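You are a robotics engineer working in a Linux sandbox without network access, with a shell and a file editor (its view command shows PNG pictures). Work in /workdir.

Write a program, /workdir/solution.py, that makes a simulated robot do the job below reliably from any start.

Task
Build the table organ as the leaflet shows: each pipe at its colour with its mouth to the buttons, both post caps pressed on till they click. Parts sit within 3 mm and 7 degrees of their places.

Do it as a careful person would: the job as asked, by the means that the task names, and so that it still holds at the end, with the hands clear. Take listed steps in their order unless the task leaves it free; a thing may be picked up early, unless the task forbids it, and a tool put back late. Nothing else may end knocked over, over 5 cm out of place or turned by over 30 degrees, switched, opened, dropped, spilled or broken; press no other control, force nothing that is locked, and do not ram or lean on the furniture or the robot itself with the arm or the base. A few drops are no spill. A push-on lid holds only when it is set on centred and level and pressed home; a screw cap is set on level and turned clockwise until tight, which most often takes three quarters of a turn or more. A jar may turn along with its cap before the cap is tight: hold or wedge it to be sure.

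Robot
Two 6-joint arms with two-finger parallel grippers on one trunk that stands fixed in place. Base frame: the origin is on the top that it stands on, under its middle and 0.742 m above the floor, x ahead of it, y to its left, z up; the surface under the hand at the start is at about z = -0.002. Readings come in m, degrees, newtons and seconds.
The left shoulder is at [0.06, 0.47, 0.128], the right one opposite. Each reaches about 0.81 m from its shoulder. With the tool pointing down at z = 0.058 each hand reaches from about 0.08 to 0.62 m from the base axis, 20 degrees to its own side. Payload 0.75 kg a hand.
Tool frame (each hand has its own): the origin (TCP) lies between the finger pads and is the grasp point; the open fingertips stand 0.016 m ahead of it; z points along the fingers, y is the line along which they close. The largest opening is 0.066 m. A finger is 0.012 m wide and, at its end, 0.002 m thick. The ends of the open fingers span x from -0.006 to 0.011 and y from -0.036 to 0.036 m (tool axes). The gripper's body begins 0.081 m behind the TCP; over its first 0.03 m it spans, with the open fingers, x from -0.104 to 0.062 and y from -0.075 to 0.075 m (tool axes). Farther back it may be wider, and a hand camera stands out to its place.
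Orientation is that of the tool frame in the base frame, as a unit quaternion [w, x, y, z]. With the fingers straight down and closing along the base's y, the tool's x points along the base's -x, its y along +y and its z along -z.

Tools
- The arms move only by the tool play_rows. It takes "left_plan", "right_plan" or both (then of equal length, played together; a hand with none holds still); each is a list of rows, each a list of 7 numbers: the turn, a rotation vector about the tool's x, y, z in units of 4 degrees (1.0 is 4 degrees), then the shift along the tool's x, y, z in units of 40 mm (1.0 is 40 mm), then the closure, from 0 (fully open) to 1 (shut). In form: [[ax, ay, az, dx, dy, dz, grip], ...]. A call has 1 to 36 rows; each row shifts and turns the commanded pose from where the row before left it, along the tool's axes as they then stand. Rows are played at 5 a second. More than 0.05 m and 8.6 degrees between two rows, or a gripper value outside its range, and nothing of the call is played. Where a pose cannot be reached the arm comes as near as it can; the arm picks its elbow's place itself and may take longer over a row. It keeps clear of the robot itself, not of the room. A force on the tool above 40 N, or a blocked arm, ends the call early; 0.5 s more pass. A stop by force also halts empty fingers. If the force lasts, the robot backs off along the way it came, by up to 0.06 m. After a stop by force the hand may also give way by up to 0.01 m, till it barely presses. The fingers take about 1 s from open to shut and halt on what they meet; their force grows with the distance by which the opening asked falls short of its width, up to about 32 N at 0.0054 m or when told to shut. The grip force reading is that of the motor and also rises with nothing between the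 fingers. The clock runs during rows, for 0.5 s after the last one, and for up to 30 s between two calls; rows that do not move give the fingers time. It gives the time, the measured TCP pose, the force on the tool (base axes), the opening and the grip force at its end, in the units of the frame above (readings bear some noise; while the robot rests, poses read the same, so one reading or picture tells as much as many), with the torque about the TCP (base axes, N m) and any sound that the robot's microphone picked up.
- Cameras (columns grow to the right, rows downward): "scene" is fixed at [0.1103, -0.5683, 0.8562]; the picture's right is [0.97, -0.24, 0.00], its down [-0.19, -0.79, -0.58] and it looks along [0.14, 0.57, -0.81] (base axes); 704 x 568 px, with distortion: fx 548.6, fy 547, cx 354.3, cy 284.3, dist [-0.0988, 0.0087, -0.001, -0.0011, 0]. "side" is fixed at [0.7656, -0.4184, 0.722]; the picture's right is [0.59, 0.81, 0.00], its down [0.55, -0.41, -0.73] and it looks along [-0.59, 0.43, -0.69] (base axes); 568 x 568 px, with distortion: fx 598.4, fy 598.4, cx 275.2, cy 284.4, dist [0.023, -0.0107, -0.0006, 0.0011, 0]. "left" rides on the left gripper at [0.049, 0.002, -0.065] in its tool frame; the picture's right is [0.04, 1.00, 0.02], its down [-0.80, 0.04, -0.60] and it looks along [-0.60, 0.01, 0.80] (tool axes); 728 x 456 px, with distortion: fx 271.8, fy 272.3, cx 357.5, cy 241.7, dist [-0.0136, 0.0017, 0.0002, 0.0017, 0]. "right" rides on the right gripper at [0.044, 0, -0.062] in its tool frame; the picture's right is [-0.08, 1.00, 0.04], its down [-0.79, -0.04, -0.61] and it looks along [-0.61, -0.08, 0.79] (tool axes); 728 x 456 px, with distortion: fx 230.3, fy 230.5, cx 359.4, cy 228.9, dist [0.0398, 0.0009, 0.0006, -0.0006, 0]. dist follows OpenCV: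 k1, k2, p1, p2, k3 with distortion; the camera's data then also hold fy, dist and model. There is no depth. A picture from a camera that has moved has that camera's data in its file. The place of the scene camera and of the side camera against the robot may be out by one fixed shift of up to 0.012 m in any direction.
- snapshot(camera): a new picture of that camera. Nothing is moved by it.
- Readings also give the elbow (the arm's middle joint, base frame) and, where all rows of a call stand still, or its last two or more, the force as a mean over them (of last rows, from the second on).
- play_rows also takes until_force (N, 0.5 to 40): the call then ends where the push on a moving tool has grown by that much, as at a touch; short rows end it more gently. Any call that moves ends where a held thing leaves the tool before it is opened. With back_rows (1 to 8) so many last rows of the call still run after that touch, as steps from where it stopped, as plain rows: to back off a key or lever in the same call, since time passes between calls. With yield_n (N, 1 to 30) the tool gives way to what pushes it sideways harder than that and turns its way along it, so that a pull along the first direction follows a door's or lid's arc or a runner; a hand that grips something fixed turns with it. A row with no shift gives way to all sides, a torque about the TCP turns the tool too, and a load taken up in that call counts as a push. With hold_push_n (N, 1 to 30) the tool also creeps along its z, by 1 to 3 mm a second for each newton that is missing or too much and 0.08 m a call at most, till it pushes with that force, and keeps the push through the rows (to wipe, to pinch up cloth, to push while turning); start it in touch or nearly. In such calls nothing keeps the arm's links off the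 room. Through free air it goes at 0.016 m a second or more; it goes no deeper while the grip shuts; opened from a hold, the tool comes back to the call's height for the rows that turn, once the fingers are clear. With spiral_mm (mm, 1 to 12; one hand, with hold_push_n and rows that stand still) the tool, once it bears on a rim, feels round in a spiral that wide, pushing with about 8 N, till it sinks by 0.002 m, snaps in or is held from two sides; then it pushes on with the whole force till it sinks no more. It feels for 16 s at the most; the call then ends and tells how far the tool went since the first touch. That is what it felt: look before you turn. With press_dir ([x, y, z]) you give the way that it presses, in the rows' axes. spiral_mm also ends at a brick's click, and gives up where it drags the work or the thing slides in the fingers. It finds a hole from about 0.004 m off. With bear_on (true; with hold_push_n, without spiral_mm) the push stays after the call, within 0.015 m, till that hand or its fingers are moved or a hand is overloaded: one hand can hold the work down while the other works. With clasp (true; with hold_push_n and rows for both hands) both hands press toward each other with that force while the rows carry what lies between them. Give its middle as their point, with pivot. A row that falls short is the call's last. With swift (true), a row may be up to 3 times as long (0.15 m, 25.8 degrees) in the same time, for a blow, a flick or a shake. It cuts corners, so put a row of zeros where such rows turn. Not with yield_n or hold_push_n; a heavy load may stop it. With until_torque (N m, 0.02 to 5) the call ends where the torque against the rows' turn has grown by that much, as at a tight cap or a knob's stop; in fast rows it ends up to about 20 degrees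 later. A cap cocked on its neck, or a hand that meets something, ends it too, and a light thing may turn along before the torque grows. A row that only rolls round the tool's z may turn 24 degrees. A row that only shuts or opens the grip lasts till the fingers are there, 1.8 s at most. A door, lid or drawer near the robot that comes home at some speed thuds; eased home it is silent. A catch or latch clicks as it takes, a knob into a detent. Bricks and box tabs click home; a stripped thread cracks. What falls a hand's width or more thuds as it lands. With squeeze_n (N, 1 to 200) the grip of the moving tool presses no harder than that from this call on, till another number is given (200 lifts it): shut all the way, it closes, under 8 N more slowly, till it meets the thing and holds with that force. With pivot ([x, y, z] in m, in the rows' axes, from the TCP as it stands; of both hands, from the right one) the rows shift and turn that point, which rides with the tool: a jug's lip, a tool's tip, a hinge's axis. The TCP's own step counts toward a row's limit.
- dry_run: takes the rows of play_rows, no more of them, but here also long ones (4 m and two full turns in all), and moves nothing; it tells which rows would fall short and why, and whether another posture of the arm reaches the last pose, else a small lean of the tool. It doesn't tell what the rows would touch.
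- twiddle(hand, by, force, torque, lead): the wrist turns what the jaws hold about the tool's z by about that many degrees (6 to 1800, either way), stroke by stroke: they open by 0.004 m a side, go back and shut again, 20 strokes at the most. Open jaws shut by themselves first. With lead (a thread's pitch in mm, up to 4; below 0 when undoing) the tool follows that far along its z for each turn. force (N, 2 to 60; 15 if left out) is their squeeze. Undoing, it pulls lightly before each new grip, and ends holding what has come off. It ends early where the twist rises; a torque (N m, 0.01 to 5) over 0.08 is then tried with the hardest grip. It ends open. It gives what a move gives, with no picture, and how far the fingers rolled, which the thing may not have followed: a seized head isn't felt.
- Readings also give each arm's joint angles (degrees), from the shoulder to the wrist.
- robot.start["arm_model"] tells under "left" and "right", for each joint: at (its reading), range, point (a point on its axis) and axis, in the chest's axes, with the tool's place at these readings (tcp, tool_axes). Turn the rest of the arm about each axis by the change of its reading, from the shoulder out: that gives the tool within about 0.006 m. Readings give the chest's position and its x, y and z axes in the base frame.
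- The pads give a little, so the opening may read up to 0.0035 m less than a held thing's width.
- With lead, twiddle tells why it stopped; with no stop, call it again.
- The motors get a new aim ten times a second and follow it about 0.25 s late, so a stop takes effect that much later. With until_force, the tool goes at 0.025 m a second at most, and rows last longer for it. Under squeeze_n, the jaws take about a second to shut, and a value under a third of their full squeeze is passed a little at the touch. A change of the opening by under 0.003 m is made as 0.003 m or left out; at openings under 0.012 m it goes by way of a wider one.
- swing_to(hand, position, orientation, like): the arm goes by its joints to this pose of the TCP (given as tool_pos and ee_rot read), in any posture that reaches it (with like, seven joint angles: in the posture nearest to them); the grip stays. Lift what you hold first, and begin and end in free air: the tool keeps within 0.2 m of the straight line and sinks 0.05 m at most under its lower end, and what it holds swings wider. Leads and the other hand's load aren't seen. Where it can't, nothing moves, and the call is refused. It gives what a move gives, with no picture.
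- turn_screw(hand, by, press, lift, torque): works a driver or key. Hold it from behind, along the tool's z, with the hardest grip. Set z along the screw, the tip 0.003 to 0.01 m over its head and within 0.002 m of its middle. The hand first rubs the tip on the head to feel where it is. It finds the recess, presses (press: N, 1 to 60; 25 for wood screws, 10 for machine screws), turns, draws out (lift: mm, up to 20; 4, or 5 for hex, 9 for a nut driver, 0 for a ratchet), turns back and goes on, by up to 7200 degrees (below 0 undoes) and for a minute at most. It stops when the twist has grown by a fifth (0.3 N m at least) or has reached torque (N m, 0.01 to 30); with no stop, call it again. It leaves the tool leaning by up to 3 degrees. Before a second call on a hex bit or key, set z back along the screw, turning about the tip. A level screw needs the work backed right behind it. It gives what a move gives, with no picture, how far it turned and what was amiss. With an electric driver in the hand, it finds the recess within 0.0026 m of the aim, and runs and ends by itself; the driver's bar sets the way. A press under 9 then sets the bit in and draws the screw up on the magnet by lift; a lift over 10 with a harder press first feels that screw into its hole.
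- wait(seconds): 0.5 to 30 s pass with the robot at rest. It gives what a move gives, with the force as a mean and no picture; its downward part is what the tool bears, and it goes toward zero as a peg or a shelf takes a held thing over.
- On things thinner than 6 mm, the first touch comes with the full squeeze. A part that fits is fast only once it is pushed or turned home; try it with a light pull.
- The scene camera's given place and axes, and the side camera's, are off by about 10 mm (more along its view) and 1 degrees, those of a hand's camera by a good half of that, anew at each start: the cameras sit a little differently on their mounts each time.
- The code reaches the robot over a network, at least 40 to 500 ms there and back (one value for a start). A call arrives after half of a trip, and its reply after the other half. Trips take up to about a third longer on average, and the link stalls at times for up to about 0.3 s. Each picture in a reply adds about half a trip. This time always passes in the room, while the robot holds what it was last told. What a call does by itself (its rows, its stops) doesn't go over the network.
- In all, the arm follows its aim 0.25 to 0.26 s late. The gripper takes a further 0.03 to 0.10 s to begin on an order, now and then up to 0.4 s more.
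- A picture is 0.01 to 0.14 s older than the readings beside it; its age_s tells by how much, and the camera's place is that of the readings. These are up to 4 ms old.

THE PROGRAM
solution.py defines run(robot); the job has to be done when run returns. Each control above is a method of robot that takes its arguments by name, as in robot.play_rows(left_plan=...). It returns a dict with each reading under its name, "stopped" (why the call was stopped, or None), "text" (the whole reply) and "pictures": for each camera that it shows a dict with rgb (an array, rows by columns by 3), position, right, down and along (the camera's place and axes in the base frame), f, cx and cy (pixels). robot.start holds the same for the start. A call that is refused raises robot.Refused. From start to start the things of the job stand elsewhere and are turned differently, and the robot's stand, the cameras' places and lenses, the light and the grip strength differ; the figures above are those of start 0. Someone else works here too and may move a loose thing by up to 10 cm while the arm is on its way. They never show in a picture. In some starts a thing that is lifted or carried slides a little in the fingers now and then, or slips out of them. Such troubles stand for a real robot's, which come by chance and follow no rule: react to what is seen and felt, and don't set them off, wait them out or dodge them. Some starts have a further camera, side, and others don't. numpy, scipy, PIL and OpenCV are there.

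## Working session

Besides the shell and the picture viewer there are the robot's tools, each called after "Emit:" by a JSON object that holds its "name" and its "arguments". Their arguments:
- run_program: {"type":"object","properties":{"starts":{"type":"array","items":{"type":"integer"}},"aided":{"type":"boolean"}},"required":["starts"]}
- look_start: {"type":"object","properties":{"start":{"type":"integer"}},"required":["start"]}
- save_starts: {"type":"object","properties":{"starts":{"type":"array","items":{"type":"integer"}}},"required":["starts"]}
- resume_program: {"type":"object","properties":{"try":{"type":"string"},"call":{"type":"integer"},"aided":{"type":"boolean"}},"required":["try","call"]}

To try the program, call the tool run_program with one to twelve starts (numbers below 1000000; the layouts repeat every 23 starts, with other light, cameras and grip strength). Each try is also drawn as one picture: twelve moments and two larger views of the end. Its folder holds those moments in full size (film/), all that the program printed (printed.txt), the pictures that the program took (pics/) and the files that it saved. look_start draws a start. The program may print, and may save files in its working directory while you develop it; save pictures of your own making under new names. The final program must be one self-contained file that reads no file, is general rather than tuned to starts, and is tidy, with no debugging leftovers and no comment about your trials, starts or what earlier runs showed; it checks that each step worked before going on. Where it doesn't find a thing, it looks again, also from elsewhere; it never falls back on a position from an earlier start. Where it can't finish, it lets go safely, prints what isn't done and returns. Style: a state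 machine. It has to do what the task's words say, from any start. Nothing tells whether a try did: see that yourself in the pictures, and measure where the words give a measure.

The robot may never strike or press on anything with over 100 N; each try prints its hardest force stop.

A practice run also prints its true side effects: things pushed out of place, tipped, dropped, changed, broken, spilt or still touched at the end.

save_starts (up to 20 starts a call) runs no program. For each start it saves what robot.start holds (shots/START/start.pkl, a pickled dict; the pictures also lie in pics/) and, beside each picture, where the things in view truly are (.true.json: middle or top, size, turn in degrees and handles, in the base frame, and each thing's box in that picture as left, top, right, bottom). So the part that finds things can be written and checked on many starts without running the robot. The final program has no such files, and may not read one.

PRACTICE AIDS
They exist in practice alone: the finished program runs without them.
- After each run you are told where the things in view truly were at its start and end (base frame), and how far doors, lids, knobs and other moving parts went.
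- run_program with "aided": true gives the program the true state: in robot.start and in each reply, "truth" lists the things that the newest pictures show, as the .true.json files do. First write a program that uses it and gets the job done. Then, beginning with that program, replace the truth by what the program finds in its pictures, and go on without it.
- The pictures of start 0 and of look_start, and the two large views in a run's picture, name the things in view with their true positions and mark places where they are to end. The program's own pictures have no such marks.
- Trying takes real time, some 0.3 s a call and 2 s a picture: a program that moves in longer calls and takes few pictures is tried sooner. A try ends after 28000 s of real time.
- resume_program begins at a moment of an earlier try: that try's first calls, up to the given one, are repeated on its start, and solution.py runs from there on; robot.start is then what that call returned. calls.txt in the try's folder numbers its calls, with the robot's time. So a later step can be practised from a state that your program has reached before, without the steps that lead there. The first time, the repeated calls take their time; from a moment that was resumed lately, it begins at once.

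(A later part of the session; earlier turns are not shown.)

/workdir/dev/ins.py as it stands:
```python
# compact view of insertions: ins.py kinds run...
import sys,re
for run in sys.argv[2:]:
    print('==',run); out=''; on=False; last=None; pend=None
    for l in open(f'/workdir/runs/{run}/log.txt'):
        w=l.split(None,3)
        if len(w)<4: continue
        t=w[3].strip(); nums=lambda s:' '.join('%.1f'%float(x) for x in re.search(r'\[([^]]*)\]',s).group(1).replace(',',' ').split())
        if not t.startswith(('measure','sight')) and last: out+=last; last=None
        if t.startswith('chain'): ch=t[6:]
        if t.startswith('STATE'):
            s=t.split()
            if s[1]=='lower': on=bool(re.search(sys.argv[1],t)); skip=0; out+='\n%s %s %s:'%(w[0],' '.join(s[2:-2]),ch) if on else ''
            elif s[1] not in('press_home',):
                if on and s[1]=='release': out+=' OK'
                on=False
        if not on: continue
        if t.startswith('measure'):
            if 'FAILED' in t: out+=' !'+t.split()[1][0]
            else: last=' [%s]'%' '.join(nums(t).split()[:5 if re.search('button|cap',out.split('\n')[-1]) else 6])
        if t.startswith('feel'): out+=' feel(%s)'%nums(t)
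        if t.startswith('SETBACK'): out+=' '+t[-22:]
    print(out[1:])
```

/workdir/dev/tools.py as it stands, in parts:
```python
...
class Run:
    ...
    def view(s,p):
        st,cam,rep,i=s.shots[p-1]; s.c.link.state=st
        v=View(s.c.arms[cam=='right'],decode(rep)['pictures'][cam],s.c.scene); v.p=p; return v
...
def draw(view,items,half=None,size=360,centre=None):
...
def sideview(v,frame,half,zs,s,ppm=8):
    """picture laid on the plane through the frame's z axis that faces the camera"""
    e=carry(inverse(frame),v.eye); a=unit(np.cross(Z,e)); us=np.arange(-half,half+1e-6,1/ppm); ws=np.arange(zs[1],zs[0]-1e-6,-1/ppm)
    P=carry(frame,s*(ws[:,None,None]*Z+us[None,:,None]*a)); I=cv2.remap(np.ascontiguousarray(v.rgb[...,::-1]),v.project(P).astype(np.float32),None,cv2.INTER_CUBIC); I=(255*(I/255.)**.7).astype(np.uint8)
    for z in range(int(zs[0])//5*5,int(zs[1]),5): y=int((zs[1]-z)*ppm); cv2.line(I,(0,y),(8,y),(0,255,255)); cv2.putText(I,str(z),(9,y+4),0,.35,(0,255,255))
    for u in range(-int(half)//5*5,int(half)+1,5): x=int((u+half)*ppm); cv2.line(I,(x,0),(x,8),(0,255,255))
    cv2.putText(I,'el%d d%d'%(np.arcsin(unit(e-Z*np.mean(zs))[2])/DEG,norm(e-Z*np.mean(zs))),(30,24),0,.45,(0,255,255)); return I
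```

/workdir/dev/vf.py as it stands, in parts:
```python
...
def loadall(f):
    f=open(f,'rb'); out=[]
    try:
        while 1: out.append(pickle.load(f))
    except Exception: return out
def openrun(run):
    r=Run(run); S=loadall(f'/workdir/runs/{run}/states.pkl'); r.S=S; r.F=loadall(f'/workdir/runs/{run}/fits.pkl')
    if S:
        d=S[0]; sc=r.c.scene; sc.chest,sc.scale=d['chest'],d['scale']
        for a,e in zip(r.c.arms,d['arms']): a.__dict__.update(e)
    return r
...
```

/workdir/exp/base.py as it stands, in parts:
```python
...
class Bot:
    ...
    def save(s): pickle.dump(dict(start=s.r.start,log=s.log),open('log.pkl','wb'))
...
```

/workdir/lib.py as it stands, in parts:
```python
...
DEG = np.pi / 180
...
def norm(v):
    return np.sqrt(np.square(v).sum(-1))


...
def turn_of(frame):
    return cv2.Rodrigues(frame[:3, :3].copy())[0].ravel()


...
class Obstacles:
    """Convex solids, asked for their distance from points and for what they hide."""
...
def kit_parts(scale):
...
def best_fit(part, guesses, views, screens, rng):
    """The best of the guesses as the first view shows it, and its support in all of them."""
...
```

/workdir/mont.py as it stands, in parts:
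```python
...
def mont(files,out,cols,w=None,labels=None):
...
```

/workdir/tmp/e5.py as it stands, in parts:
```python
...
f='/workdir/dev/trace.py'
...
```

```bash
cd /workdir && cat > dev/tr.py <<'E'
# tr.py run name from to : true places over time
from vf import *
L=loadall(f'/workdir/runs/{sys.argv[1]}/calls.pkl'); last=None; print(len(L))
for n,(name,k,r) in enumerate(L):
    if int(sys.argv[3])<=n<=int(sys.argv[4]) and name=='snapshot' and isinstance(r,dict) and r.get('truth'):
        t=[t for t in r['truth'] if sys.argv[2] in t['name']]
        if t:
            v=np.r_[1e3*np.array(t[0]['centre']),t[0]['yaw'],t[0]['tilt']]
            if last is None or norm((v-last)[:3])>3: print(n,v.round().astype(int),end='; '); last=v
E
./py dev/tr.py 020_start12 rack 100 3000; echo;  grep -E "^ *[0-9]+ .* board" runs/020_start12/log.txt | awk '$1>780 && $1<960' | cut -c1-80; ./py dev/vf.py 020_start12 4 300 254:f 255:f 257:f 259:f
```

```text
2434
103 [269  16  13  89   0]; 124 [270  15  48  89   0]; 127 [431  20 143  90   0]; 132 [430  20 130  90   1]; 139 [431  20 112  89   1]; 142 [431  20 130  89   0]; 149 [431  21 101  89   1]; 1042 [430  24 101  89   0]; 1908 [441  21 101  93   0]; 2103 [437  24 101  91   0]; 
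 815 1510.1 p236 board [ 0.24 -0.06  0.    0.    0.   -0.05]
 835 1546.8 p240 board [ 0.13 -0.19  0.    0.    0.   -0.03]
 876 1612.7 p251 board [ 0.08  0.64  0.    0.    0.   -0.05]
 911 1679.4 p262 board [-0.1  -0.49  0.    0.    0.    0.06]
 924 1691.8 p269 board [-0.17  0.15  0.    0.    0.    0.03]
 945 1731.5 p278 board [-0.04  0.06  0.    0.    0.   -0.01]
```

View /workdir/tmp/m.png

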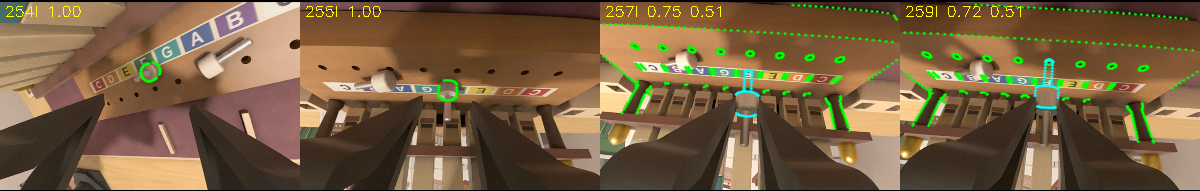

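```bash
cd /workdir && grep -H "STOPPED" runs/020_*/log.txt | grep -v "it sank" | sed 's#runs/##; s#/log.txt##' | cut -c1-130; for s in 17 18; do grep "did not follow" runs/020_start$s/log.txt | awk '{printf $1" "}' | cut -c1-80; echo; done; ./sb 020_start13 | grep -i "button" | head -14
```

```text
020_start14: 176  353.7 p53  STOPPED play_rows stopped in row 3 (left hand): the held thing left the tool; the commanded pose is n
020_start14: 243  470.8 p73  STOPPED play_rows stopped in row 5 (left hand): the held thing left the tool; the commanded pose is n
020_start17:1132 2230.9 p355 STOPPED play_rows stopped in row 35 (right hand): the held thing left the tool; the commanded pose is
1015 1018 2371 2374 2377 2380 2383 2386 2389 2392 2395 2398 2401 2404 2407 2410 

969 983 993 1003 1013 1016 1019 1022 1025 1028 1031 1034 1037 1040 1043 1046 104

1102   DROP white button at [-68.6 12.4 20.01] [-0.01 0.01 1. ]
1107   DROP white button at [-67.73 12.61 34.16] [-0.01 0.01 1. ]
1239   SETBACK pick the white button was not seen in its place
1255   SETBACK pick the white button was not seen in its place
1272   SETBACK pick the white button was not seen in its place
1286   SETBACK pick the white button was not seen in its place
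1300   SETBACK pick the white button was not seen in its place
1314   SETBACK pick the white button was not seen in its place
1328   SETBACK pick the white button was not seen in its place
1455   SETBACK release the white button does not sit in its place
1486   SETBACK lower the white button could not be made out at its seat
1529   SETBACK lower the white button could not be made out at its seat
1552   SETBACK lower the white button has shifted in the fingers
1589   SETBACK lower the white button has shifted in the fingers
```

```bash
cd /workdir && ./lg 020_start18 960 985 "  sight|TEXT|mouth|STOPPED.*sank" | head -14; ./lg 020_start17 2360 2375 "  sight|TEXT|mouth|STOPPED.*sank"; cat > tmp/t23.py <<'E'
from vf import *
for run,ns in (('020_start18',range(966,974)),('020_start18',range(1010,1017)),('020_start17',range(2368,2375))):
    L=loadall(f'/workdir/runs/{run}/calls.pkl'); side='right' if '18' in run else 'left'
    for n in ns:
        name,k,r=L[n]
        if name!='snapshot': print(n,name,r if isinstance(r,str) else (np.array(r[side+'_joint angles']).round(),np.array(r[side+'_force']).round(),np.array(r[side+'_tool_pos'])*1000))
E
./py tmp/t23.py; ./lg 020_start13 1100 1260 "travel|  sight|TEXT|  line|mouth|STOPPED.*sank|board|STATE (recover|plan|present)|measure|feel" | grep -v "orange" | head -40
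```

```text
960 p286 confirm True [2.3 0.5 -0.8] [-0.5 -0.0 -1.3] [47.5 111.8 15.5]
960 p286 STATE pick button 1 cpu 134
960 p286 SETBACK chain no way was found to bring the white button to its seat
960 p286 SETBACK chain no way was found to bring the white button to its seat
960 p286 SETBACK chain no way was found to bring the white button to its seat
960 p286 SETBACK pick the white button cannot be taken where it is
960 p286 STATE recover button 1 cpu 136
962 p286 line r 25 err(tool) [2.7 0.9 21.4 -0.3 -0.2 -0.0]
964 p288 board [0.3 -0.0 0. 0. 0. -0.2]
966 p288 travel l 2 [-41. 32. 57. -12. 82. 122.] err [-0.5 -0.1 -0.1]
967 p289 confirm True [-9.7 -9.1 0.5] [-3.5 3.1 64.4] [19.2 92.2 15.7]
967 p289 STATE pick button 1 cpu 137
967 p289 SETBACK chain no way was found to bring the white button to its seat
967 p289 SETBACK chain no way was found to bring the white button to its seat
2361 p843 travel r 2 [66. 7. 115. -62. 33. -165.] err [0.2 -0.6 -0.5]
2362 p844 confirm True [-0.1 0.0 -0.1] [-0.0 0. -0.1] [9.3 -38.7 6.5]
2362 p844 STATE pick button 5 cpu 400
2362 p844 SETBACK chain no way was found to bring the white button to its seat
2362 p844 SETBACK chain no way was found to bring the white button to its seat
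2362 p844 SETBACK chain no way was found to bring the white button to its seat
2362 p844 SETBACK pick the white button cannot be taken where it is
2362 p844 STATE recover button 5 cpu 402
2364 p844 line l 25 err(tool) [0.3 -0.4 7.8 -0.2 -0.0 -0.0]
2368 p846 travel r 2 [66. 7. 115. -62. 33. -165.] err [0.5 0.1 -0.0]
2369 p847 confirm True [0.1 -0.0 -0.3] [-0.7 0.0 -0.9] [9.7 -38.8 6.0]
2369 p847 STATE pick button 5 cpu 403
2369 p847 SETBACK chain no way was found to bring the white button to its seat
2369 p847 SETBACK chain no way was found to bring the white button to its seat
2369 p847 SETBACK chain no way was found to bring the white button to its seat
2369 p847 SETBACK pick the white button cannot be taken where it is
2369 p847 STATE recover button 5 cpu 405
2371 p847 SETBACK line the left arm did not follow
2371 p847 STATE recover button 5 cpu 405
2374 p847 SETBACK line the left arm did not follow
2374 p847 STATE recover button 5 cpu 405
966 swing_to (array([ 97.,  39.,   0.,  58., -53.,  93., -80.]), array([ 2., -7., -3.]), array([159.8,  52.3, 174.7]))
968 wait (array([ 97.,  39.,   0.,  58., -53.,  93., -80.]), array([ 2., -6., -3.]), array([159.8,  52.3, 174.7]))
969 play_rows (array([ 97.,  39.,   0.,  57., -53.,  94., -80.]), array([ 2., -7., -2.]), array([159.6,  50.6, 177. ]))
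970 wait (array([ 97.,  39.,   0.,  57., -53.,  94., -80.]), array([ 3., -8., -2.]), array([159.5,  50.6, 177.1]))
971 swing_to (array([ 97.,  39.,   0.,  57., -53.,  94., -80.]), array([-1.,  1., -1.]), array([159.5,  50.7, 177.1]))
972 play_rows (array([ 97.,  39.,   0.,  57., -53.,  95., -80.]), array([  1., -11.,  -2.]), array([158.6,  49.5, 180. ]))
1010 swing_to (array([ 97.,  40.,   0.,  53., -53.,  98., -82.]), array([  3., -11.,  -3.]), array([154.9,  50.2, 190.7]))
1012 wait (array([ 97.,  40.,   0.,  53., -53.,  98., -82.]), array([  3., -11.,  -3.]), array([154.9,  50.2, 190.7]))
1013 play_rows (array([ 97.,  40.,   0.,  53., -53.,  98., -83.]), array([  2., -11.,  -1.]), array([155.5,  50.3, 188.7]))
1014 wait (array([ 97.,  40.,   0.,  53., -53.,  98., -83.]), array([  3., -11.,  -2.]), array([155.5,  50.3, 188.7]))
1015 swing_to (array([ 97.,  40.,   0.,  53., -53.,  98., -83.]), array([ 0., -5., -1.]), array([155.7,  50.2, 189. ]))
1016 play_rows (array([ 97.,  40.,   0.,  52., -53.,  99., -83.]), array([  2., -12.,  -1.]), array([154.2,  49.8, 192.5]))
2368 swing_to (array([ 23., -20.,   0.,  59.,   5., 126., -18.]), array([-2.,  0., -6.]), array([233.4, 379.7, 468.6]))
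2370 wait (array([ 23., -20.,   0.,  59.,   5., 126., -18.]), array([-2.,  0., -7.]), array([233.4, 379.7, 468.6]))
2371 play_rows (array([ 23., -20.,   0.,  60.,   6., 126., -18.]), array([-1., -0., -1.]), array([235.5, 379.1, 467. ]))
2372 wait (array([ 23., -20.,   0.,  60.,   6., 126., -18.]), array([-1.,  0., -2.]), array([235.5, 379.1, 467. ]))
2373 swing_to (array([ 23., -20.,   0.,  60.,   6., 126., -18.]), array([-1., -1., -1.]), array([235.5, 379.1, 467. ]))
2374 play_rows (array([ 23., -20.,   0.,  60.,   6., 126., -18.]), array([-4.,  1., -6.]), array([235.6, 378.9, 467.2]))
1102 p345 DROP white button at [-68.6 12.4 20.0] [-0.0 0.0 1.]
1104 p345 SETBACK play the left arm was stopped: the held thing left the tool
1107 p345 DROP white button at [-67.7 12.6 34.1] [-0.0 0.0 1.]
1109 p345 SETBACK play the left arm was stopped: the held thing left the tool
1115 p347 STATE find button 4 cpu 329
1122 p349 spot white button True NO
1122 p349 spot white button False [-167. -56. -31.] [0.6 0.7 -0.0] 
1125 p350 confirm True [0.7 -0.7 -5.6] [1.8 -1.6 -0.2] [-166.6 -57.2 -37.6]
1125 p350 STATE pick button 4 cpu 330
1125 p350 chain l(h29 p30 a-120)
1129 p351 confirm True [0.1 3.0 -1.1] [7.3 -3.5 0.0] [-43.3 275.5 -44.5]
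1132 p351 grip l 15.60
1134 p352 chain l(h31 p25 a-120)
1143 p354 STATE lower button 4 cpu 332
1153 p358 STATE release button 4 cpu 333
1157 p360 STATE pick button 3 cpu 333
1157 p360 chain l(h29 p30 a60)
1161 p361 confirm True [-2.4 1.5 -0.3] [-3.6 0.9 0.1] [-30.8 397.8 -45.3]
1164 p361 grip l 15.40
1166 p362 chain l(h32 p26 a60)
1172 p364 STATE lower button 3 cpu 335
1182 p368 STATE release button 3 cpu 336
1186 p370 STATE pick button 2 cpu 337
1186 p370 chain l(h29 p30 a-90)
1190 p371 confirm True [1.7 -3.5 -5.7] [-0.4 0.7 0.0] [-16.6 183.9 -44.8]
1193 p371 grip l 15.60
1195 p372 chain l(h31 p31 a-90)
1201 p374 STATE lower button 2 cpu 339
1211 p378 STATE release button 2 cpu 340
1215 p380 STATE pick button 1 cpu 341
1215 p380 chain r(h29 p90 a-0) resting l(h29 p60 a-0)
1222 p381 confirm True [0.0 -0.6 1.7] [-0.1 0.1 -0.1] [-166.6 -57.8 -35.7]
1225 p381 grip r 15.60
1227 p382 chain r(h32 p95 a-0) resting l(h29 p60 a-0)
1227 p382 STATE lay_down button 1 cpu 343
1233 p382 STATE pick button 1 cpu 343
1233 p382 chain l(h29 p60 a-0)
1239 p383 confirm False [0. 0. 0.] [0. 0. 0.] [-144.5 -163.4 -35.]
1239 p383 SETBACK pick the white button was not seen in its place
1250 p386 confirm True [4.6 5.1 -1.1] [-2.1 -2.1 0.9] [-139.5 -157.7 -35.2]
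```

```bash
cd /workdir && python3 dev/ins.py button 020_start13 | sed -n '5,12p' | cut -c1-260; ./lg 020_start17 1120 1133 "  sight|TEXT|mouth|STOPPED.*sank"; cat src/55_calibration.py src/40_paths.py
```

```text
1201 button 2 l(h31 p31 a-90): [-0.2 -0.7 11.3 -0.3 0.5] feel(1.0 -0.4 -11.1) !r [2.3 0.2 -16.0 0.6 -0.9] OK
1367 button 1 l(h29 p58 a0): [1.9 0.1 10.1 -1.4 1.6] feel(-0.7 2.0 -12.2) [0.0 1.9 -16.6 -0.0 0.7] OK
1401 button 5 r(h29 p32 a-90): [-1.5 -0.6 12.4 0.8 -0.0] feel(2.8 0.2 -12.3) !l [2.0 0.3 -13.3 -0.6 0.6] OK
1430 button 6 r(h31 p32 a90): [-0.6 0.4 11.0 0.2 0.4] feel(0.9 -1.1 -10.6) !l [2.4 0.6 -11.5 -3.6 -2.0] OK
1476 button 6 r(h28 p60 a34): !r [-2.8 -1.1 7.5 -2.9 -1.4] feel(-1.5 3.0 0.2) !r !l e made out at its seat
1499 button 6 r(h29 p60 a34): !r [-11.0 -1.3 10.8 -3.1 -2.7] feel(1.4 -8.9 0.0) !r [6.3 -9.7 -0.3 -1.7 -0.2] !r [0.5 -1.1 9.6 1.1 0.3] feel(0.3 -7.0 -0.2) !r [1.0 -9.1 0.5 -1.1 0.2] !r [-8.1 -1.0 5.5 0.5 -0.6] feel(1.5 -8.5 -0.1) !r !l e made out at its seat
1542 button 6 r(h32 p57 a35): !r [2.2 -0.5 10.3 0.4 -0.1] feel(1.2 -7.5 0.1) !r [4.4 -8.3 -0.3 -0.5 0.9] shifted in the fingers
1579 button 6 r(h28 p-44 a-180): [-11.6 -1.9 23.5 -1.0 2.1] feel(-1.9 -1.6 0.1) [-3.1 -1.3 7.7 4.1 2.4] shifted in the fingers
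1121 p349 travel r 2 [81. 43. 62. -55. 67. -90.] err [-0.2 -0.3 -1.0]
1122 p350 measure right FAILED
1124 p350 travel l 2 [-22. 7. 125. -69. 60. 122.] err [-0.2 -0.4 -0.9]
1125 p351 measure left FAILED
1125 p351 STATE lower button 1 cpu 142
1126 p351 line r 12 err(tool) [0.8 -0.1 -0.5 -0.2 -0.1 0.1]
1127 p352 measure right FAILED
1128 p353 measure left FAILED
1128 p353 SETBACK lower the white button could not be made out at its seat
1128 p353 STATE recover button 1 cpu 143
1131 p355 STATE put_aside button 1 cpu 143
1131 p355 STATE lay_down button 1 cpu 144
1132 p355 STOPPED play_rows stopped in row 35 (right hand): the held thing left the tool; the commanded pose is now the measured one
1132 p355 SETBACK play the right arm was stopped: stopped in row 35 (right hand): the held thing left the tool; the commanded pose is now the measured one
1132 p355 STATE recover button 1 cpu 144
# ---------------------------------------------------------------- calibration on the chest

class Calibration:
    """Finds the chest, and from its holes the arms' joint offsets and the cameras' mounts."""

    XS, YS = np.arange(-88, 12.1, 2.0), np.arange(-126, 126.1, 2.0)

    def __init__(self, scene):
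        self.scene, self.sightings, self.order = scene, [], None
        x, y = np.meshgrid(self.XS, self.YS, indexing="ij")
        beside = np.abs(y[..., None] - SLOTS).min(-1)
        drawing = np.full(x.shape + (3,), (150, 85, 45), np.float32)
        drawing[(np.abs(x - STRIP_ROW) < 9.5) & (np.abs(y) < 120)] = 200
        drawing[(np.hypot(x, beside) < 4.5) | (np.hypot(x - BUTTON_ROW, beside) < 3.3)] = (45, 25, 15)
        drawing[(np.abs(x - STRIP_ROW) < 7) & (beside < 12)] = (135, 125, 115)
        self.pattern = relief(blurred(drawing, 0.6), np.ones(x.shape, np.float32), 6)

    def count(self, arm):
        return sum(view.arm is arm for view, _, _ in self.sightings)

    def search(self, view):
        """The chest's frame and scale as they appear in this view, and how well they fit."""
        scene = self.scene
        if scene.chest is None:
            guess, reach, yaws, scales = pose((380, 0, 45)), 230, np.arange(-30, 31, 2.5), np.arange(0.84, 1.1, 0.03)
        elif self.count(view.arm) < 6:
            guess, reach, yaws = scene.chest, 70, np.arange(-10, 11, 2)
            scales = scene.scale * np.arange(0.88, 1.13, 0.03)
        else:
            guess, reach, yaws, scales = scene.chest, 12, (-1.5, 0, 1.5), [scene.scale]
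        xs, ys = (np.arange(axis[0] - reach, axis[-1] + reach + 1, 2.0) for axis in (self.XS, self.YS))
        found = []
        for yaw, scale in itertools.product(yaws, scales):
            frame = guess @ turn(yaw * DEG * Z)
            score, cell = best_match(relief(*view.plan(frame, scale * xs, scale * ys), 6), self.pattern)
            shift = 2 * cell + (xs[0] - self.XS.mean(), ys[0])
            found.append((score, frame @ pose([*(scale * shift), 0]), scale))
        return max(found, key=lambda entry: entry[0])

    def add(self, view):
        """Takes the holes seen in a view into the calibration; tells whether there were enough."""
        score, frame, scale = self.search(view)
        spots = dark_spots(view.rgb[..., 0])
        if score < 0.3 or len(spots) < 6:
            return False
        spots = spots[view.frames(spots, 12) & (view.sample(view.unmasked, spots) > 0.5)]
        if len(spots) < 6:
            return False
        places = carry(inverse(frame), view.on_level(spots, frame[2, 3])) / scale
        distances = norm(CHEST_HOLES[:, None] - places)
        holes = np.flatnonzero(distances.min(1) < 7)
        nearest = distances.argmin(1)[holes]
        while len(holes) >= 6:
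            terms = np.c_[CHEST_HOLES[holes, :2], np.ones(len(holes))]
            misses = norm(terms @ np.linalg.lstsq(terms, places[nearest], rcond=None)[0] - places[nearest])
            if misses.max() < 2:
                break
            holes, nearest = np.delete(holes, misses.argmax()), np.delete(nearest, misses.argmax())
        needed = 13 if self.scene.chest is None else 9 if self.count(view.arm) < 6 else 6
        if len(holes) < needed or self.scene.chest is None and np.ptp(holes % 8) < 7:
            return False
        if self.scene.chest is None:
            self.scene.chest, self.scene.scale = frame, scale
        self.sightings.append((view, holes, spots[nearest]))
        self.adjust()
        if self.order is None:
            self.read_strip(view)
        self.sample_colours(view)
        return True

    def read_strip(self, view):
        """Reads which colour the chest's strip gives to which slot."""
        scene = self.scene
        colours, valid = view.plan(scene.chest, scene.scale * self.XS, scene.scale * self.YS)
        self.pattern = relief(colours, valid, 6)
        rows = colours[np.abs(self.XS - STRIP_ROW) < 5]
        seen = tint([np.median(rows[:, np.abs(np.abs(self.YS - y) - 8.5) < 2], (0, 1)) for y in SLOTS])
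        named = tint([colour for _, colour in PIPES.values()])
        self.order = [list(PIPES)[n] for n in linear_sum_assignment(norm(seen[:, None] - named) ** 2)[1]]

    def sample_colours(self, view):
        """Notes how the kit's colours come out in this camera."""
        spots = [(name, STRIP_ROW, y + side * 9, 0) for name, y in zip(self.order, SLOTS) for side in (-1, 1)]
        for side in (-1, 1):
            spots += [("chest", -17, side * 60, 0), ("mat", -115, side * 170, MAT_LEVEL),
                      ("mat", -20, side * 190, MAT_LEVEL), ("wood", -76, side * 232, MAT_LEVEL + 14)]
        points = np.array([self.scene.at(*spot[1:]) for spot in spots])
        colours = view.sample(view.rgb, view.project(points))
        for n in np.flatnonzero(view.shows(points, Obstacles(self.scene.fixtures()))):
            view.arm.palette.setdefault(spots[n][0], []).append(colours[n])

    def misses(self):
        holes = carry(self.scene.chest, self.scene.scale * CHEST_HOLES)
        return [view.project(holes[seen]) - pixels for view, seen, pixels in self.sightings]

    def adjust(self):
        """Fits chest, joint offsets and camera mounts to all sightings at once."""
        scene = self.scene
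        spreads = np.r_[200, 200, 12, 0.5, 0.04,
                        np.tile([0.05, 0.03, 0.03, 0.06, 0.03, 0.05] + [4.0] * 3 + [0.007] * 3, 2)]
        usual = np.r_[380, 0, 45, 0, 0.96, np.zeros(24)]

        def residuals(scaled):
            values = usual + scaled * spreads
            scene.chest, scene.scale = pose(values[:3], spin_z(values[3])), values[4]
            for arm, own in zip(scene.arms, values[5:].reshape(2, 2, 6)):
                arm.offsets, arm.mount_error = own
            for view, _, _ in self.sightings:
                view.relocate()
            misses = np.vstack(self.misses()).ravel() / 0.35
            return np.r_[misses / (1 + misses ** 2 / 4) ** 0.25, scaled]

        now = np.r_[scene.chest[:3, 3], turn_of(scene.chest)[2], scene.scale,
                    np.ravel([(arm.offsets, arm.mount_error) for arm in scene.arms])]
        residuals(least_squares(residuals, (now - usual) / spreads, max_nfev=30, ftol=1e-4).x)
# ---------------------------------------------------------------- paths and viewpoints

LEVERS = np.array([450, 450, 350, 150, 200, 110])


def span(a, b):
    """About how far the arm's parts go between two postures."""
    return norm((a - b) * LEVERS)


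def find_route(arm, goal, obstacles, cargo, margin, rng):
    """Corners of a joint path that keeps the margin, save where its ends themselves do not."""
    start, opening = arm.joints, arm.opening
    ends = [(q, arm.gap(q, opening, obstacles, cargo) - 1.5) for q in (start, goal)]

    def free(q):
        needed = min(margin, *(gap + 0.12 * span(q, end) for end, gap in ends))
        return arm.gap(q, opening, obstacles, cargo) >= needed

    def clear(a, b):
        count = int(span(a, b) / 14) + 2
        order = sorted(range(1, count), key=lambda n: -(n & -n))
        return all(free(a + (b - a) * n / count) for n in order)

    def shortened(corners):
        for n in range(len(corners) - 1, 1, -1):
            if clear(corners[0], corners[n]):
                return corners[:1] + shortened(corners[n:])
        return corners[:1] + shortened(corners[1:]) if corners else []

    if clear(start, goal):
        return [start, goal]
    trees = [[start]], [[goal]]
    for attempt in range(500):
        side = attempt % 2
        if attempt < 60:
            way = unit(Z + attempt / 60 * rng.normal(size=3)) * rng.uniform(40, 170)
            q = arm.solve(pose(way) @ arm.forward(ends[side][0]))
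        else:
            q = start + (goal - start) * rng.uniform(-0.1, 1.1, 6)
            q += rng.normal((0, -15, 0, 0, 0, 0), 10 + attempt / 25) * DEG
        if q is None:
            continue
        q = np.clip(q, JOINT_LOW, JOINT_HIGH)
        if not free(q):
            continue
        branches = [next((branch for branch in sorted(tree, key=lambda b: span(b[-1], q))[:3]
                          if clear(branch[-1], q)), None) for tree in trees]
        if all(branches):
            return shortened(branches[0] + [q] + branches[1][::-1])
        for tree, branch in zip(trees, branches):
            if branch:
                tree.append(branch + [q])
    return None


def viewpoints(arm, target, direction, distance, squint=19 * DEG):
    """Postures in which the hand's camera sees a target, past the fingers, from a direction."""
    toward = spin_z(np.arctan2(direction[1], direction[0])) @ spin_y(np.pi + np.arccos(direction[2]))
    for roll in np.arange(0, 360, 30) * DEG:
        axes = toward @ spin_z(roll) @ spin_y(squint)
        q = arm.reach(pose(target + distance * direction - axes @ arm.mount[:3, 3], axes), 2 * DEG)
        if q is not None:
            yield q


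def hand_down(place, azimuth=0.0, pitch=0.0):
    """A tool pose whose fingers point down, and by the pitch toward the azimuth."""
    return pose(place, spin_z(azimuth) @ spin_y(np.pi - pitch))
```

```bash
cd /workdir && ./lg 020_start13 1438 1470 "travel|TEXT|mouth|STOPPED.*sank|chest" | cut -c1-130; ./py dev/vf.py 020_start13 4 300 $(./lg 020_start13 1439 1468 zzz | grep -oP "^\d+ p\K\d+" | uniq | head -12 | sed 's/$/:60/')
```

```text
1438 p439 feel moved [0.9 -1.0 -10.6] False
1439 p440 sight white button r 440 0.7 29 [0.2 -0.0 -1.1 -0.5 -3.7 0.3]
1439 p440 measure own [2.4 0.5 -11.4 -3.6 -2.0 -74.4] d [0.4 0.0 -0.0] doubt 1.93
1440 p441 sight white button l 441 0.0 1 [0. 0. 0. 0. 0. 0.]
1440 p441 measure left FAILED
1440 p441 STATE release button 6 cpu 369
1442 p441 line r 28 err(tool) [-0.0 0.1 0.0 -0.1 -0.2 0.0]
1444 p443 sight white button l 442 0.7 34 [2.1 1.7 -2.7 -0.4 0.7 0.0]
1444 p443 measure l [4.3 2.4 -13.8 -2.9 -1.5 -74.4] d [0.0 -0.2 -0.3] doubt 1.68
1444 p443 sight white button r 443 0.7 42 [0.7 -0.7 -3.9 -0.0 -0.1 -0.2]
1444 p443 measure r [3.0 0.3 -16.6 -0.6 -0.3 -71.7] d [2.1 1.3 -1.1] doubt 0.83
1449 p444 sight white button l 444 0.8 42 [0.0 0.4 -0.6 0.3 0.1 -0.0]
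1449 p444 measure l [2.9 0.7 -17.0 -0.5 -0.5 -71.7] d [0.0 0.1 -0.2] doubt 1.29
1455 p445 sight white button r 445 0.7 49 [0.2 -1.0 1.2 -0.8 -0.8 0.0]
1455 p445 measure r [3.2 -0.5 -15.8 -1.2 0.1 -71.7] d [0.2 -0.0 -0.0] doubt 1.45
1455 p445 SETBACK release the white button does not sit in its place
1455 p445 STATE recover button 6 cpu 370
1458 p447 board [-0.8 0.2 0. 0. 0. 0.2]
1461 p448 confirm True [11.7 1.6 -4.3] [-1.5 -3.6 -0.0] [-78.1 -42.5 -21.1]
1461 p448 STATE pick button 6 cpu 371
1461 p448 chain r(h29 p60 a30)
1465 p449 confirm True [-0.7 1.8 5.0] [1.2 5.4 -0.0] [-81.2 -40.1 -15.9]
1466 p449 line r 40 err(tool) [0.7 0.0 -0.9 -0.1 0.2 -0.3]
1467 p449 line r 13 err(tool) [2.7 2.0 -1.1 0.0 0.3 -0.1]
1468 p449 grip r 15.70
1469 p449 line r 35 err(tool) [-1.2 -1.8 1.7 -0.0 -0.1 0.4]
1469 p449 STATE plan button 6 cpu 372
1470 p450 sight white button r 450 0.6 59 [1.4 0. -2.7 0.5 0.1 -0.9]
1470 p450 chain r(h28 p60 a34)
1470 p450 STATE present button 6 cpu 372
```

View /workdir/tmp/m.png

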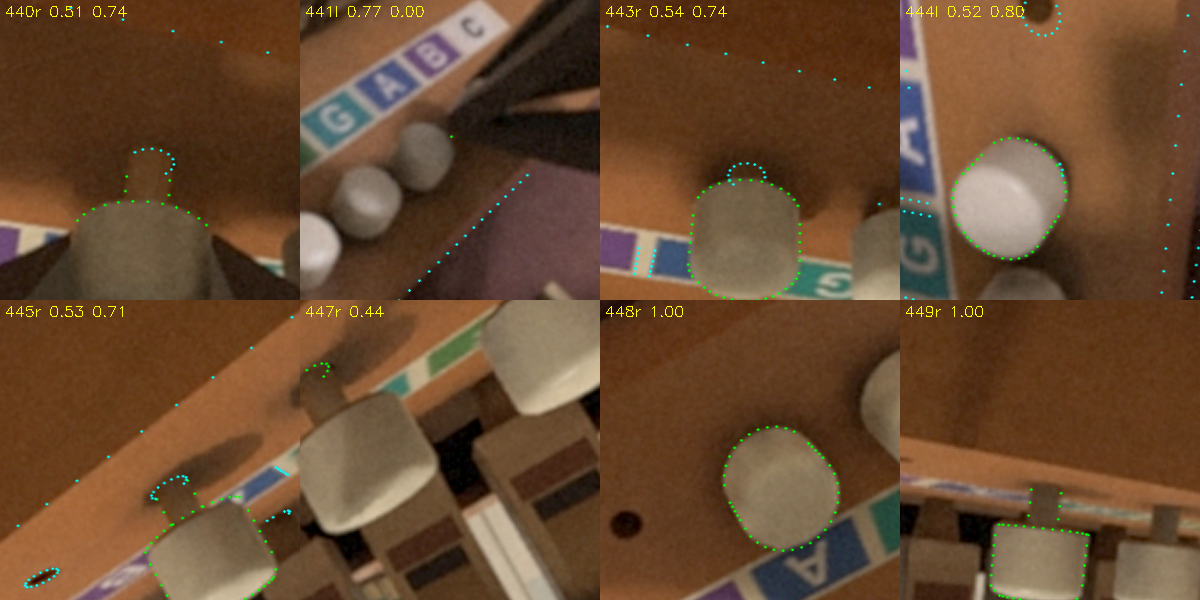

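```bash
cd /workdir && cat > dev/drift.py <<'E'
# drift.py run... : estimate of the chest less the true rack, over time
from vf import *
for run in sys.argv[1:]:
    L=loadall(f'/workdir/runs/{run}/calls.pkl'); S=[s for s in loadall(f'/workdir/runs/{run}/states.pkl') if s['parts'][0][2]]; T={}
    for n,(name,k,r) in enumerate(L):
        if name=='snapshot' and isinstance(r,dict) and r.get('truth'):
            for t in r['truth']:
                if 'rack' in t['name']: T[n]=np.r_[1e3*np.array(t['centre'][:2]),t['yaw']]
    out=[];last=None
    for s in S:
        t=T[max(n for n in T if n<=s['n'])]; e=np.r_[s['chest'][:2,3],turn_of(s['chest'])[2]/DEG]-t; e[2]=e[2]%180-90
        if last is None or norm((e-last)[:2])>1.8: out.append('%d:%s'%(s['n'],e.round(1))); last=e
    print(run,' '.join(out[:14]))
E
./py dev/drift.py 019_start{0,2,4,6,7,8,9,11} 020_start{12,13,16,18} | sed 's/  */ /g'; grep -B3 " board " runs/020_start13/log.txt | awk '$1>1350 && $1<1445' | grep -E "chest|board" | cut -c1-110
```

```text
019_start0 145:[-1.9 -0.3 0. ]
019_start2 145:[-6.2 -4. -0.6] 326:[-5.8 -6.2 -1.3] 565:[-6.2 -4.3 -1.1]
019_start4 184:[-0.7 0.5 -0.3] 627:[ 1. -0.4 -0.5] 707:[-1. -0.2 -0.3] 856:[ 0.2 1.2 -0.4]
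019_start6 144:[-1. -2.3 -0.3]
019_start7 146:[3.6 1. 0.3] 407:[ 1.5 0.9 -0.6] 443:[ 3.3 1.1 -0.2]
019_start8 146:[-1.8 -1.5 -0.7] 755:[-3.4 -2.8 -0.7]
019_start9 146:[-1.8 4.8 0.2] 172:[-0.8 2.8 0.2] 304:[-2.6 3.4 0.6] 844:[-1.3 5. 1. ] 859:[-2.4 3.6 1.2]
019_start11 184:[ 3.5 -6.6 -0.9] 268:[ 5.5 -5.6 0.1] 352:[ 5.5 -2.6 0.1] 356:[ 3. -4.1 -0.4] 379:[ 4.6 -5.5 -0.4] 417:[ 2.3 -6.4 -0.6]
020_start12 154:[-1.6 -0.2 0.1] 1147:[-0.5 -1.8 -0.5] 1182:[ 3.8 -3.8 -0.5] 1578:[ 7.4 -6.7 -0.8] 1908:[-4.6 -2.7 -4.8] 2100:[-2.6 -3.7 -3.8] 2104:[-0.6 -5.7 -2.8]
020_start13 148:[-2.2 2.5 0.2] 237:[-2.2 4.5 0.2] 293:[ 0.5 1.2 -0.2] 328:[ 0.1 3.1 -0.2] 463:[-1.6 1.9 -0. ] 1281:[-3. 0.6 -0.3] 1295:[-4.7 -0.4 0.1] 1381:[ 0.8 1.9 -0.2]
020_start16 146:[-6.6 -0.2 0.2] 647:[-8.4 0.5 0.4] 748:[-7.1 -1. 0.4] 947:[-6.8 1. -0.1] 1002:[-6.9 -1.4 0.2]
020_start18 147:[-2.2 -1. 0.1] 342:[-2.3 1.3 -0.9] 416:[-3.2 -1.2 -0.6] 828:[-0.6 -3. 0.5] 832:[-1.1 -0.6 0.3] 865:[-3.4 -0. 0.4] 1058:[-2.9 -1.9 -0.3] 1065:[-2.7 -3.9 -0.1] 1092:[ -1.2 -17.5 0.6]
1381 2891.3 p423   sight brown chest l 422 0.62 201 [ 5.89  4.28 -0.54  0.08  0.39  0.24]
1381 2891.3 p423   sight brown chest r 423 0.63 165 [ 6.38  3.79  0.45 -0.05 -0.16 -0.44]
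1381 2891.3 p423 board [ 5.1   3.22  0.    0.    0.   -0.08]
```

```bash
cd /workdir && grep -E "chest|board|confirm" runs/020_start13/log.txt | awk '$1>1205 && $1<1470' | awk '{$2="";$3="";print}' | sed 's/sight brown chest//; s/  */ /g' | cut -c1-90 | awk 'NR<30 || NR%3==0'; ./py dev/tr.py 020_start13 rack 200 3000
```

```text
1210 l 377 0.70 244 [ 0.03 -0.26 0.16 0.02 0.32 -0.03]
1211 r 378 0.72 196 [ 0.18 -0.07 0.13 0.07 -0.17 -0.11]
1215 l 379 0.69 341 [-0.14 -0.43 -0.53 0.04 0.29 0.06]
1215 r 380 0.74 211 [ 0. -0.03 -0.1 -0.12 -0.03 0.05]
1215 board [-0.05 -0.18 0. 0. 0. 0.04]
1215 l 379 0.68 340 [-0.09 -0.26 -0.16 0.03 0.3 0.02]
1215 r 380 0.74 211 [ 0.03 0.12 -0.27 -0.15 -0.11 0.02]
1222 confirm True [ 0.06 -0.62 1.71] [-0.18 0.16 -0.13] [-166.6 -57.82 -35.73]
1239 confirm False [0. 0. 0.] [0. 0. 0.] [-144.57 -163.43 -35. ]
1244 l 384 0.85 94 [ 0.73 -0.53 0.49 0.07 -0.15 0.04]
1244 r 385 0.57 134 [ 0.18 -1.84 1.05 -0.01 -0.06 -0.62]
1244 board [ 0.15 -1.47 0. 0. 0. -0.49]
1250 confirm True [ 4.6 5.11 -1.19] [-2.19 -2.15 0.99] [-139.57 -157.76 -35.24]
1255 confirm False [0. 0. 0.] [0. 0. 0.] [-139.57 -157.76 -35.24]
1259 l 388 0.82 84 [ 0.56 0.78 0.37 -0.1 -0.02 0.36]
1259 r 389 0.64 186 [-0.22 0.11 0.12 -0.16 -0.03 0.19]
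1259 board [-0.18 0.09 0. 0. 0. 0.15]
1264 confirm False [0. 0. 0.] [0. 0. 0.] [-139.58 -157.76 -35.24]
1267 confirm True [-0.63 -0.09 -2.65] [ 4.44 4.54 -0.06] [-140.26 -157.87 -40.13]
1272 confirm False [0. 0. 0.] [0. 0. 0.] [-140.26 -157.87 -40.13]
1276 l 393 0.88 78 [ 0.65 0.83 0.46 -0.01 -0.07 0.28]
1276 r 394 0.64 197 [-0.77 -0.32 0.54 -0.19 -0.01 0.09]
1276 board [-0.62 -0.26 0. 0. 0. 0.07]
1281 confirm True [2.04 1.17 1.99] [-1.84 -2.06 2.23] [-137.63 -156.11 -37.12]
1286 confirm False [0. 0. 0.] [0. 0. 0.] [-137.63 -156.11 -37.12]
1290 l 397 0.83 84 [ 1.26 1.28 0.23 -0.08 -0.01 0.17]
1290 r 398 0.60 192 [-2.16 -1.35 0.84 -0.4 0.14 0.43]
1290 board [-1.73 -1.08 0. 0. 0. 0.34]
1295 confirm True [ 0.63 2.19 -0.67] [-0.32 -0.33 -1.59] [-137.45 -154.19 -37.68]
1300 confirm False [0. 0. 0.] [0. 0. 0.] [-137.45 -154.19 -37.68]
1304 board [ 0.48 0.71 0. 0. 0. -0.06]
1318 l 405 0.86 78 [ 3.34 1.43 0.26 0.01 0.07 -0.03]
1323 confirm True [1.69 0.44 1.23] [-1.25 -1.47 3.48] [-137.48 -154.37 -37.6 ]
1332 r 410 0.67 181 [-1.5 -0.52 0.92 -0.38 0.06 0.07]
1342 confirm True [ 0.55 -0.48 1.07] [0.52 0.41 2.39] [-138.84 -155.12 -39.44]
1367 r 417 0.73 170 [-1.37 3.76 2.88 -0.07 -0.45 0. ]
1376 l 420 0.70 87 [ 0.25 3.01 -1.19 -0.65 0.24 -0.24]
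1381 r 423 0.63 165 [ 6.38 3.79 0.45 -0.05 -0.16 -0.44]
1381 r 423 0.67 156 [ 2.06 0.99 0.05 -0.09 -0.39 -0.33]
1401 l 427 0.52 177 [ 1.76 -0.09 -0.55 0.01 0.18 -0.37]
1410 r 430 0.50 178 [-1.29 0.56 0.93 0.01 0.39 0.17]
1415 r 433 0.42 299 [ 8.06 1.5 0.19 -0.13 -0.14 0.48]
1419 confirm True [ 5.48 3.6 -2.56] [ 1.24 0.04 -0.02] [ -76.05 -182.1 -47.04]
1432 r 438 0.49 271 [-1.12 0.57 0.99 0.07 0.08 0.15]
1440 l 441 0.77 66 [ 1.55 -1.84 0.23 -0.11 -0.06 -0.08]
1444 l 442 0.56 212 [-0.88 -0.51 -0.42 -0.17 -0.03 0.01]
1455 r 445 0.53 247 [ 0.48 1.5 0.02 -0.11 0.36 -1.06]
1458 board [-0.89 0.2 0. 0. 0. 0.2 ]
2119
203 [417  24 105  90   0]; 327 [414  23 105  90   0]; 
```

```bash
cd /workdir && cat > tmp/t24.py <<'E'
from vf import *
for run in ('020_start12','020_start13','020_start17','020_start18','019_start8'):
    S=loadall(f'/workdir/runs/{run}/states.pkl'); e=[(s['n'],np.abs(s['chest'][:3,:3]@s['chest'][:3,:3].T-np.eye(3)).max()) for s in S]
    print(run,next(((n,x) for n,x in e if x>3e-3),None),e[-1])
E
./py tmp/t24.py; sed -n 1,125p src/10_geometry.py; ./py dev/vf.py 020_start13 2 600 383:f 387:f; cp tmp/m.png tmp/m1.png;  ./py dev/vf.py 020_start12 2 600 106:f 110:f; cat > dev/cat.py <<'E'
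from PIL import Image
import sys
I=[Image.open('/workdir/tmp/%s.png'%n) for n in sys.argv[1:]]
c=Image.new('RGB',(max(i.width for i in I),sum(i.height for i in I))); y=0
for i in I: c.paste(i,(0,y)); y+=i.height
c.save('/workdir/tmp/m.png')
E
python3 dev/cat.py m1 m
```

```text
020_start12 (1080, np.float64(0.005385552916413294)) (2431, np.float64(0.5450452190975217))
020_start13 (1309, np.float64(0.004227513286538809)) (2093, np.float64(0.4073450408692143))
020_start17 None (2512, np.float64(8.178981292128462e-05))
020_start18 (991, np.float64(0.003565445658208377)) (1956, np.float64(0.33417195018844836))
019_start8 None (980, np.float64(3.866016753395485e-07))
"""Builds the table organ in the leaflet's order: rack, post caps, pipes, buttons.

The arms first calibrate themselves on the holes of the wind chest. Each part is then
found by the hand cameras, picked up, handed over where that is needed, measured in the
fingers, set in its seat and checked. Lengths are in mm, angles in radians.
"""
import heapq
import itertools
from contextlib import suppress
from functools import cached_property, lru_cache

import cv2
import numpy as np
from scipy.optimize import least_squares, linear_sum_assignment
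from scipy.spatial import ConvexHull

DEG = np.pi / 180
X, Y, Z = np.eye(3)


class Setback(Exception):
    """A step did not work out."""


class NoWay(Setback):
    """No motion was found for a step, so nothing has moved."""


# ---------------------------------------------------------------- poses and solids

def norm(v):
    return np.sqrt(np.square(v).sum(-1))


def unit(v):
    return v / np.maximum(norm(v), 1e-9)[..., None]


def heading(azimuth, elevation=0.0):
    flat = np.cos(elevation)
    return np.array([flat * np.cos(azimuth), flat * np.sin(azimuth), np.sin(elevation)])


def pose(place=(0, 0, 0), axes=np.eye(3)):
    result = np.eye(4)
    result[:3, :3], result[:3, 3] = axes, place
    return result


def turn(vector):
    return pose(axes=cv2.Rodrigues(np.array(vector, float))[0])


def turn_of(frame):
    return cv2.Rodrigues(frame[:3, :3].copy())[0].ravel()


def inverse(frame):
    return pose(-frame[:3, 3] @ frame[:3, :3], frame[:3, :3].T)


def carry(frame, points):
    return np.asarray(points, float) @ frame[:3, :3].T + frame[:3, 3]


def about(point, vector):
    return pose(point) @ turn(vector) @ pose(-point)


def twist(vector):
    return pose(vector[:3]) @ turn(vector[3:])


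def twist_of(frame):
    return np.r_[frame[:3, 3], turn_of(frame)]


def leeway(shift, degrees):
    """The six spreads of a twist."""
    return np.r_[shift * np.ones(3), degrees * np.full(3, DEG)]


def aligned(frame, target):
    """A frame at the target's place, turned by the least that gives it the target's z axis."""
    axis = np.cross(frame[:3, 2], target[:3, 2])
    swing = turn(unit(axis) * np.arctan2(norm(axis), frame[:3, 2] @ target[:3, 2]))
    return pose(target[:3, 3], (swing @ frame)[:3, :3])


def levelled(frame, upright):
    """A round thing's frame, spun about its z axis to lie square to the floor or to an upright frame."""
    axis = frame[:3, 2]
    if axis[2] > 0.9:
        return aligned(upright, frame)
    return pose(frame[:3, 3], spin_z(np.arctan2(axis[1], axis[0])) @ spin_y(np.arccos(max(axis[2], -1))))


def between(first, last, share):
    """The pose that lies a share of the straight way from first to last."""
    step = inverse(first) @ last
    return first @ pose(share * step[:3, 3]) @ turn(share * turn_of(step))


def taper(z0, x0, y0, z1, x1, y1):
    """A solid, as its eight corners, between two rectangles that are level in z."""
    return np.array([(x, y, z) for z, xs, ys in ((z0, x0, y0), (z1, x1, y1))
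                     for y in ys for x in xs], float)


def box(xs, ys, zs):
    return taper(zs[0], xs, ys, zs[1], xs, ys)


def column(half, zs):
    return box((-half, half), (-half, half), zs)


def skin(solid, spacing):
    """Points spread over the faces of a solid."""
    corners = solid.reshape(2, 2, 2, 3)
    steps = [np.linspace(0, 1, int(norm(np.diff(corners, axis=n)).max() / spacing) + 2) for n in range(3)]
    grid = np.einsum("ai,bj,ck,abcx->ijkx", *[np.array([1 - s, s]) for s in steps], corners)
    outside = np.ones(grid.shape[:3], bool)
    outside[1:-1, 1:-1, 1:-1] = False
    return grid[outside]
```

View /workdir/tmp/m.png

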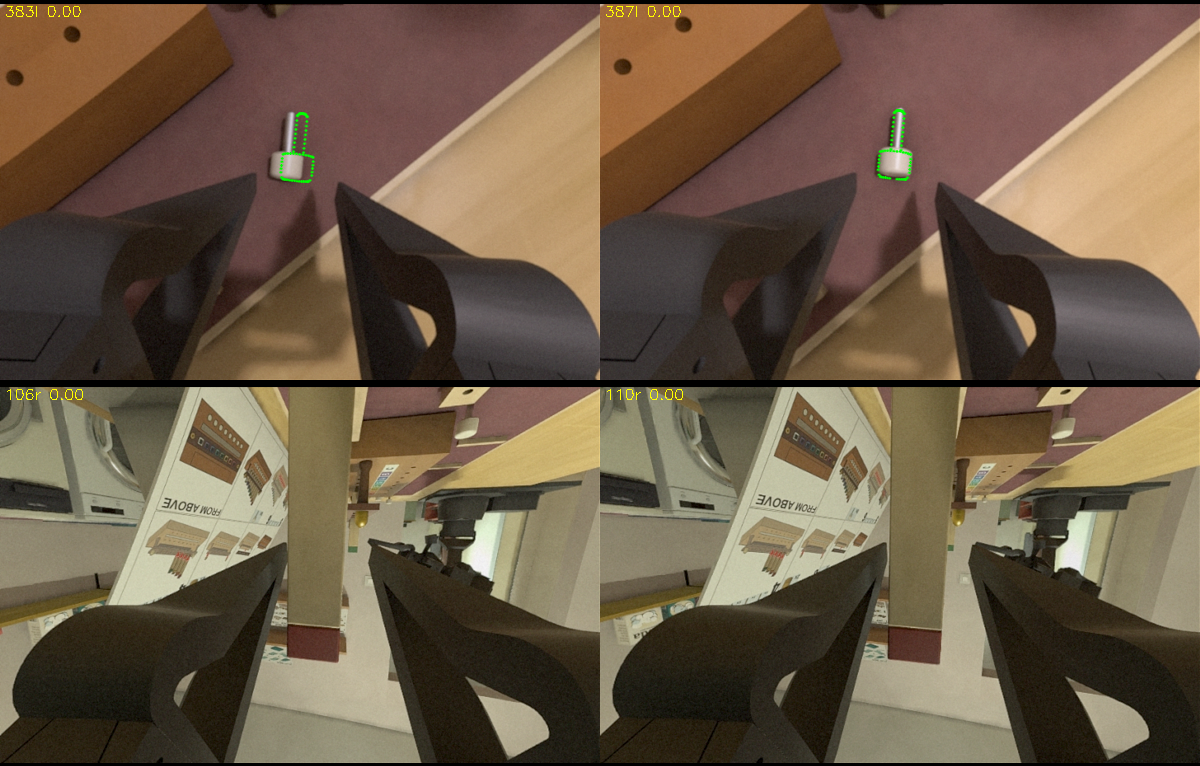

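```bash
cd /workdir && cat > tmp/t25.py <<'E'
from vf import *
ims=[]
for run,ps in (('020_start13',(387,381,449)),('020_start17',(311,)),('020_start12',(248,))):
    r=openrun(run); sc=r.c.scene; part=kit_parts(sc.scale)[-1]; rng=np.random.default_rng(0)
    for p in ps:
        v=r.view(p); f=[f for f in r.F if f[2]==p and 'button' in f[1]][-1]; scr=Obstacles(f[5]); g=f[3].copy(); u,_,w=np.linalg.svd(g[:3,:3]); g[:3,:3]=u@w
        fr,s=best_fit(part,[g]*8,[v],scr,rng); print(run,p,s,sc.scale)
        ims.append(draw(v,[(part.shape,fr,scr)],None,240)); ims.append(cv2.resize(sideview(v,fr,15,(-4,44),sc.scale,8),None,fx=1,fy=1))
mont(ims[::2],'/workdir/tmp/m1.png',5); mont(ims[1::2],'/workdir/tmp/m.png',5)
E
./py tmp/t25.py; python3 dev/cat.py m1 m
```

```text
020_start13 387 0.5421016838743254 0.9507397235220607
020_start13 381 0.6853513842535152 0.9507397235220607
020_start13 449 0.7306776130129299 0.9507397235220607
020_start17 311 0.6942307334938084 0.9927058887966529
020_start12 248 0.7503527544966934 0.9507419755948467
```

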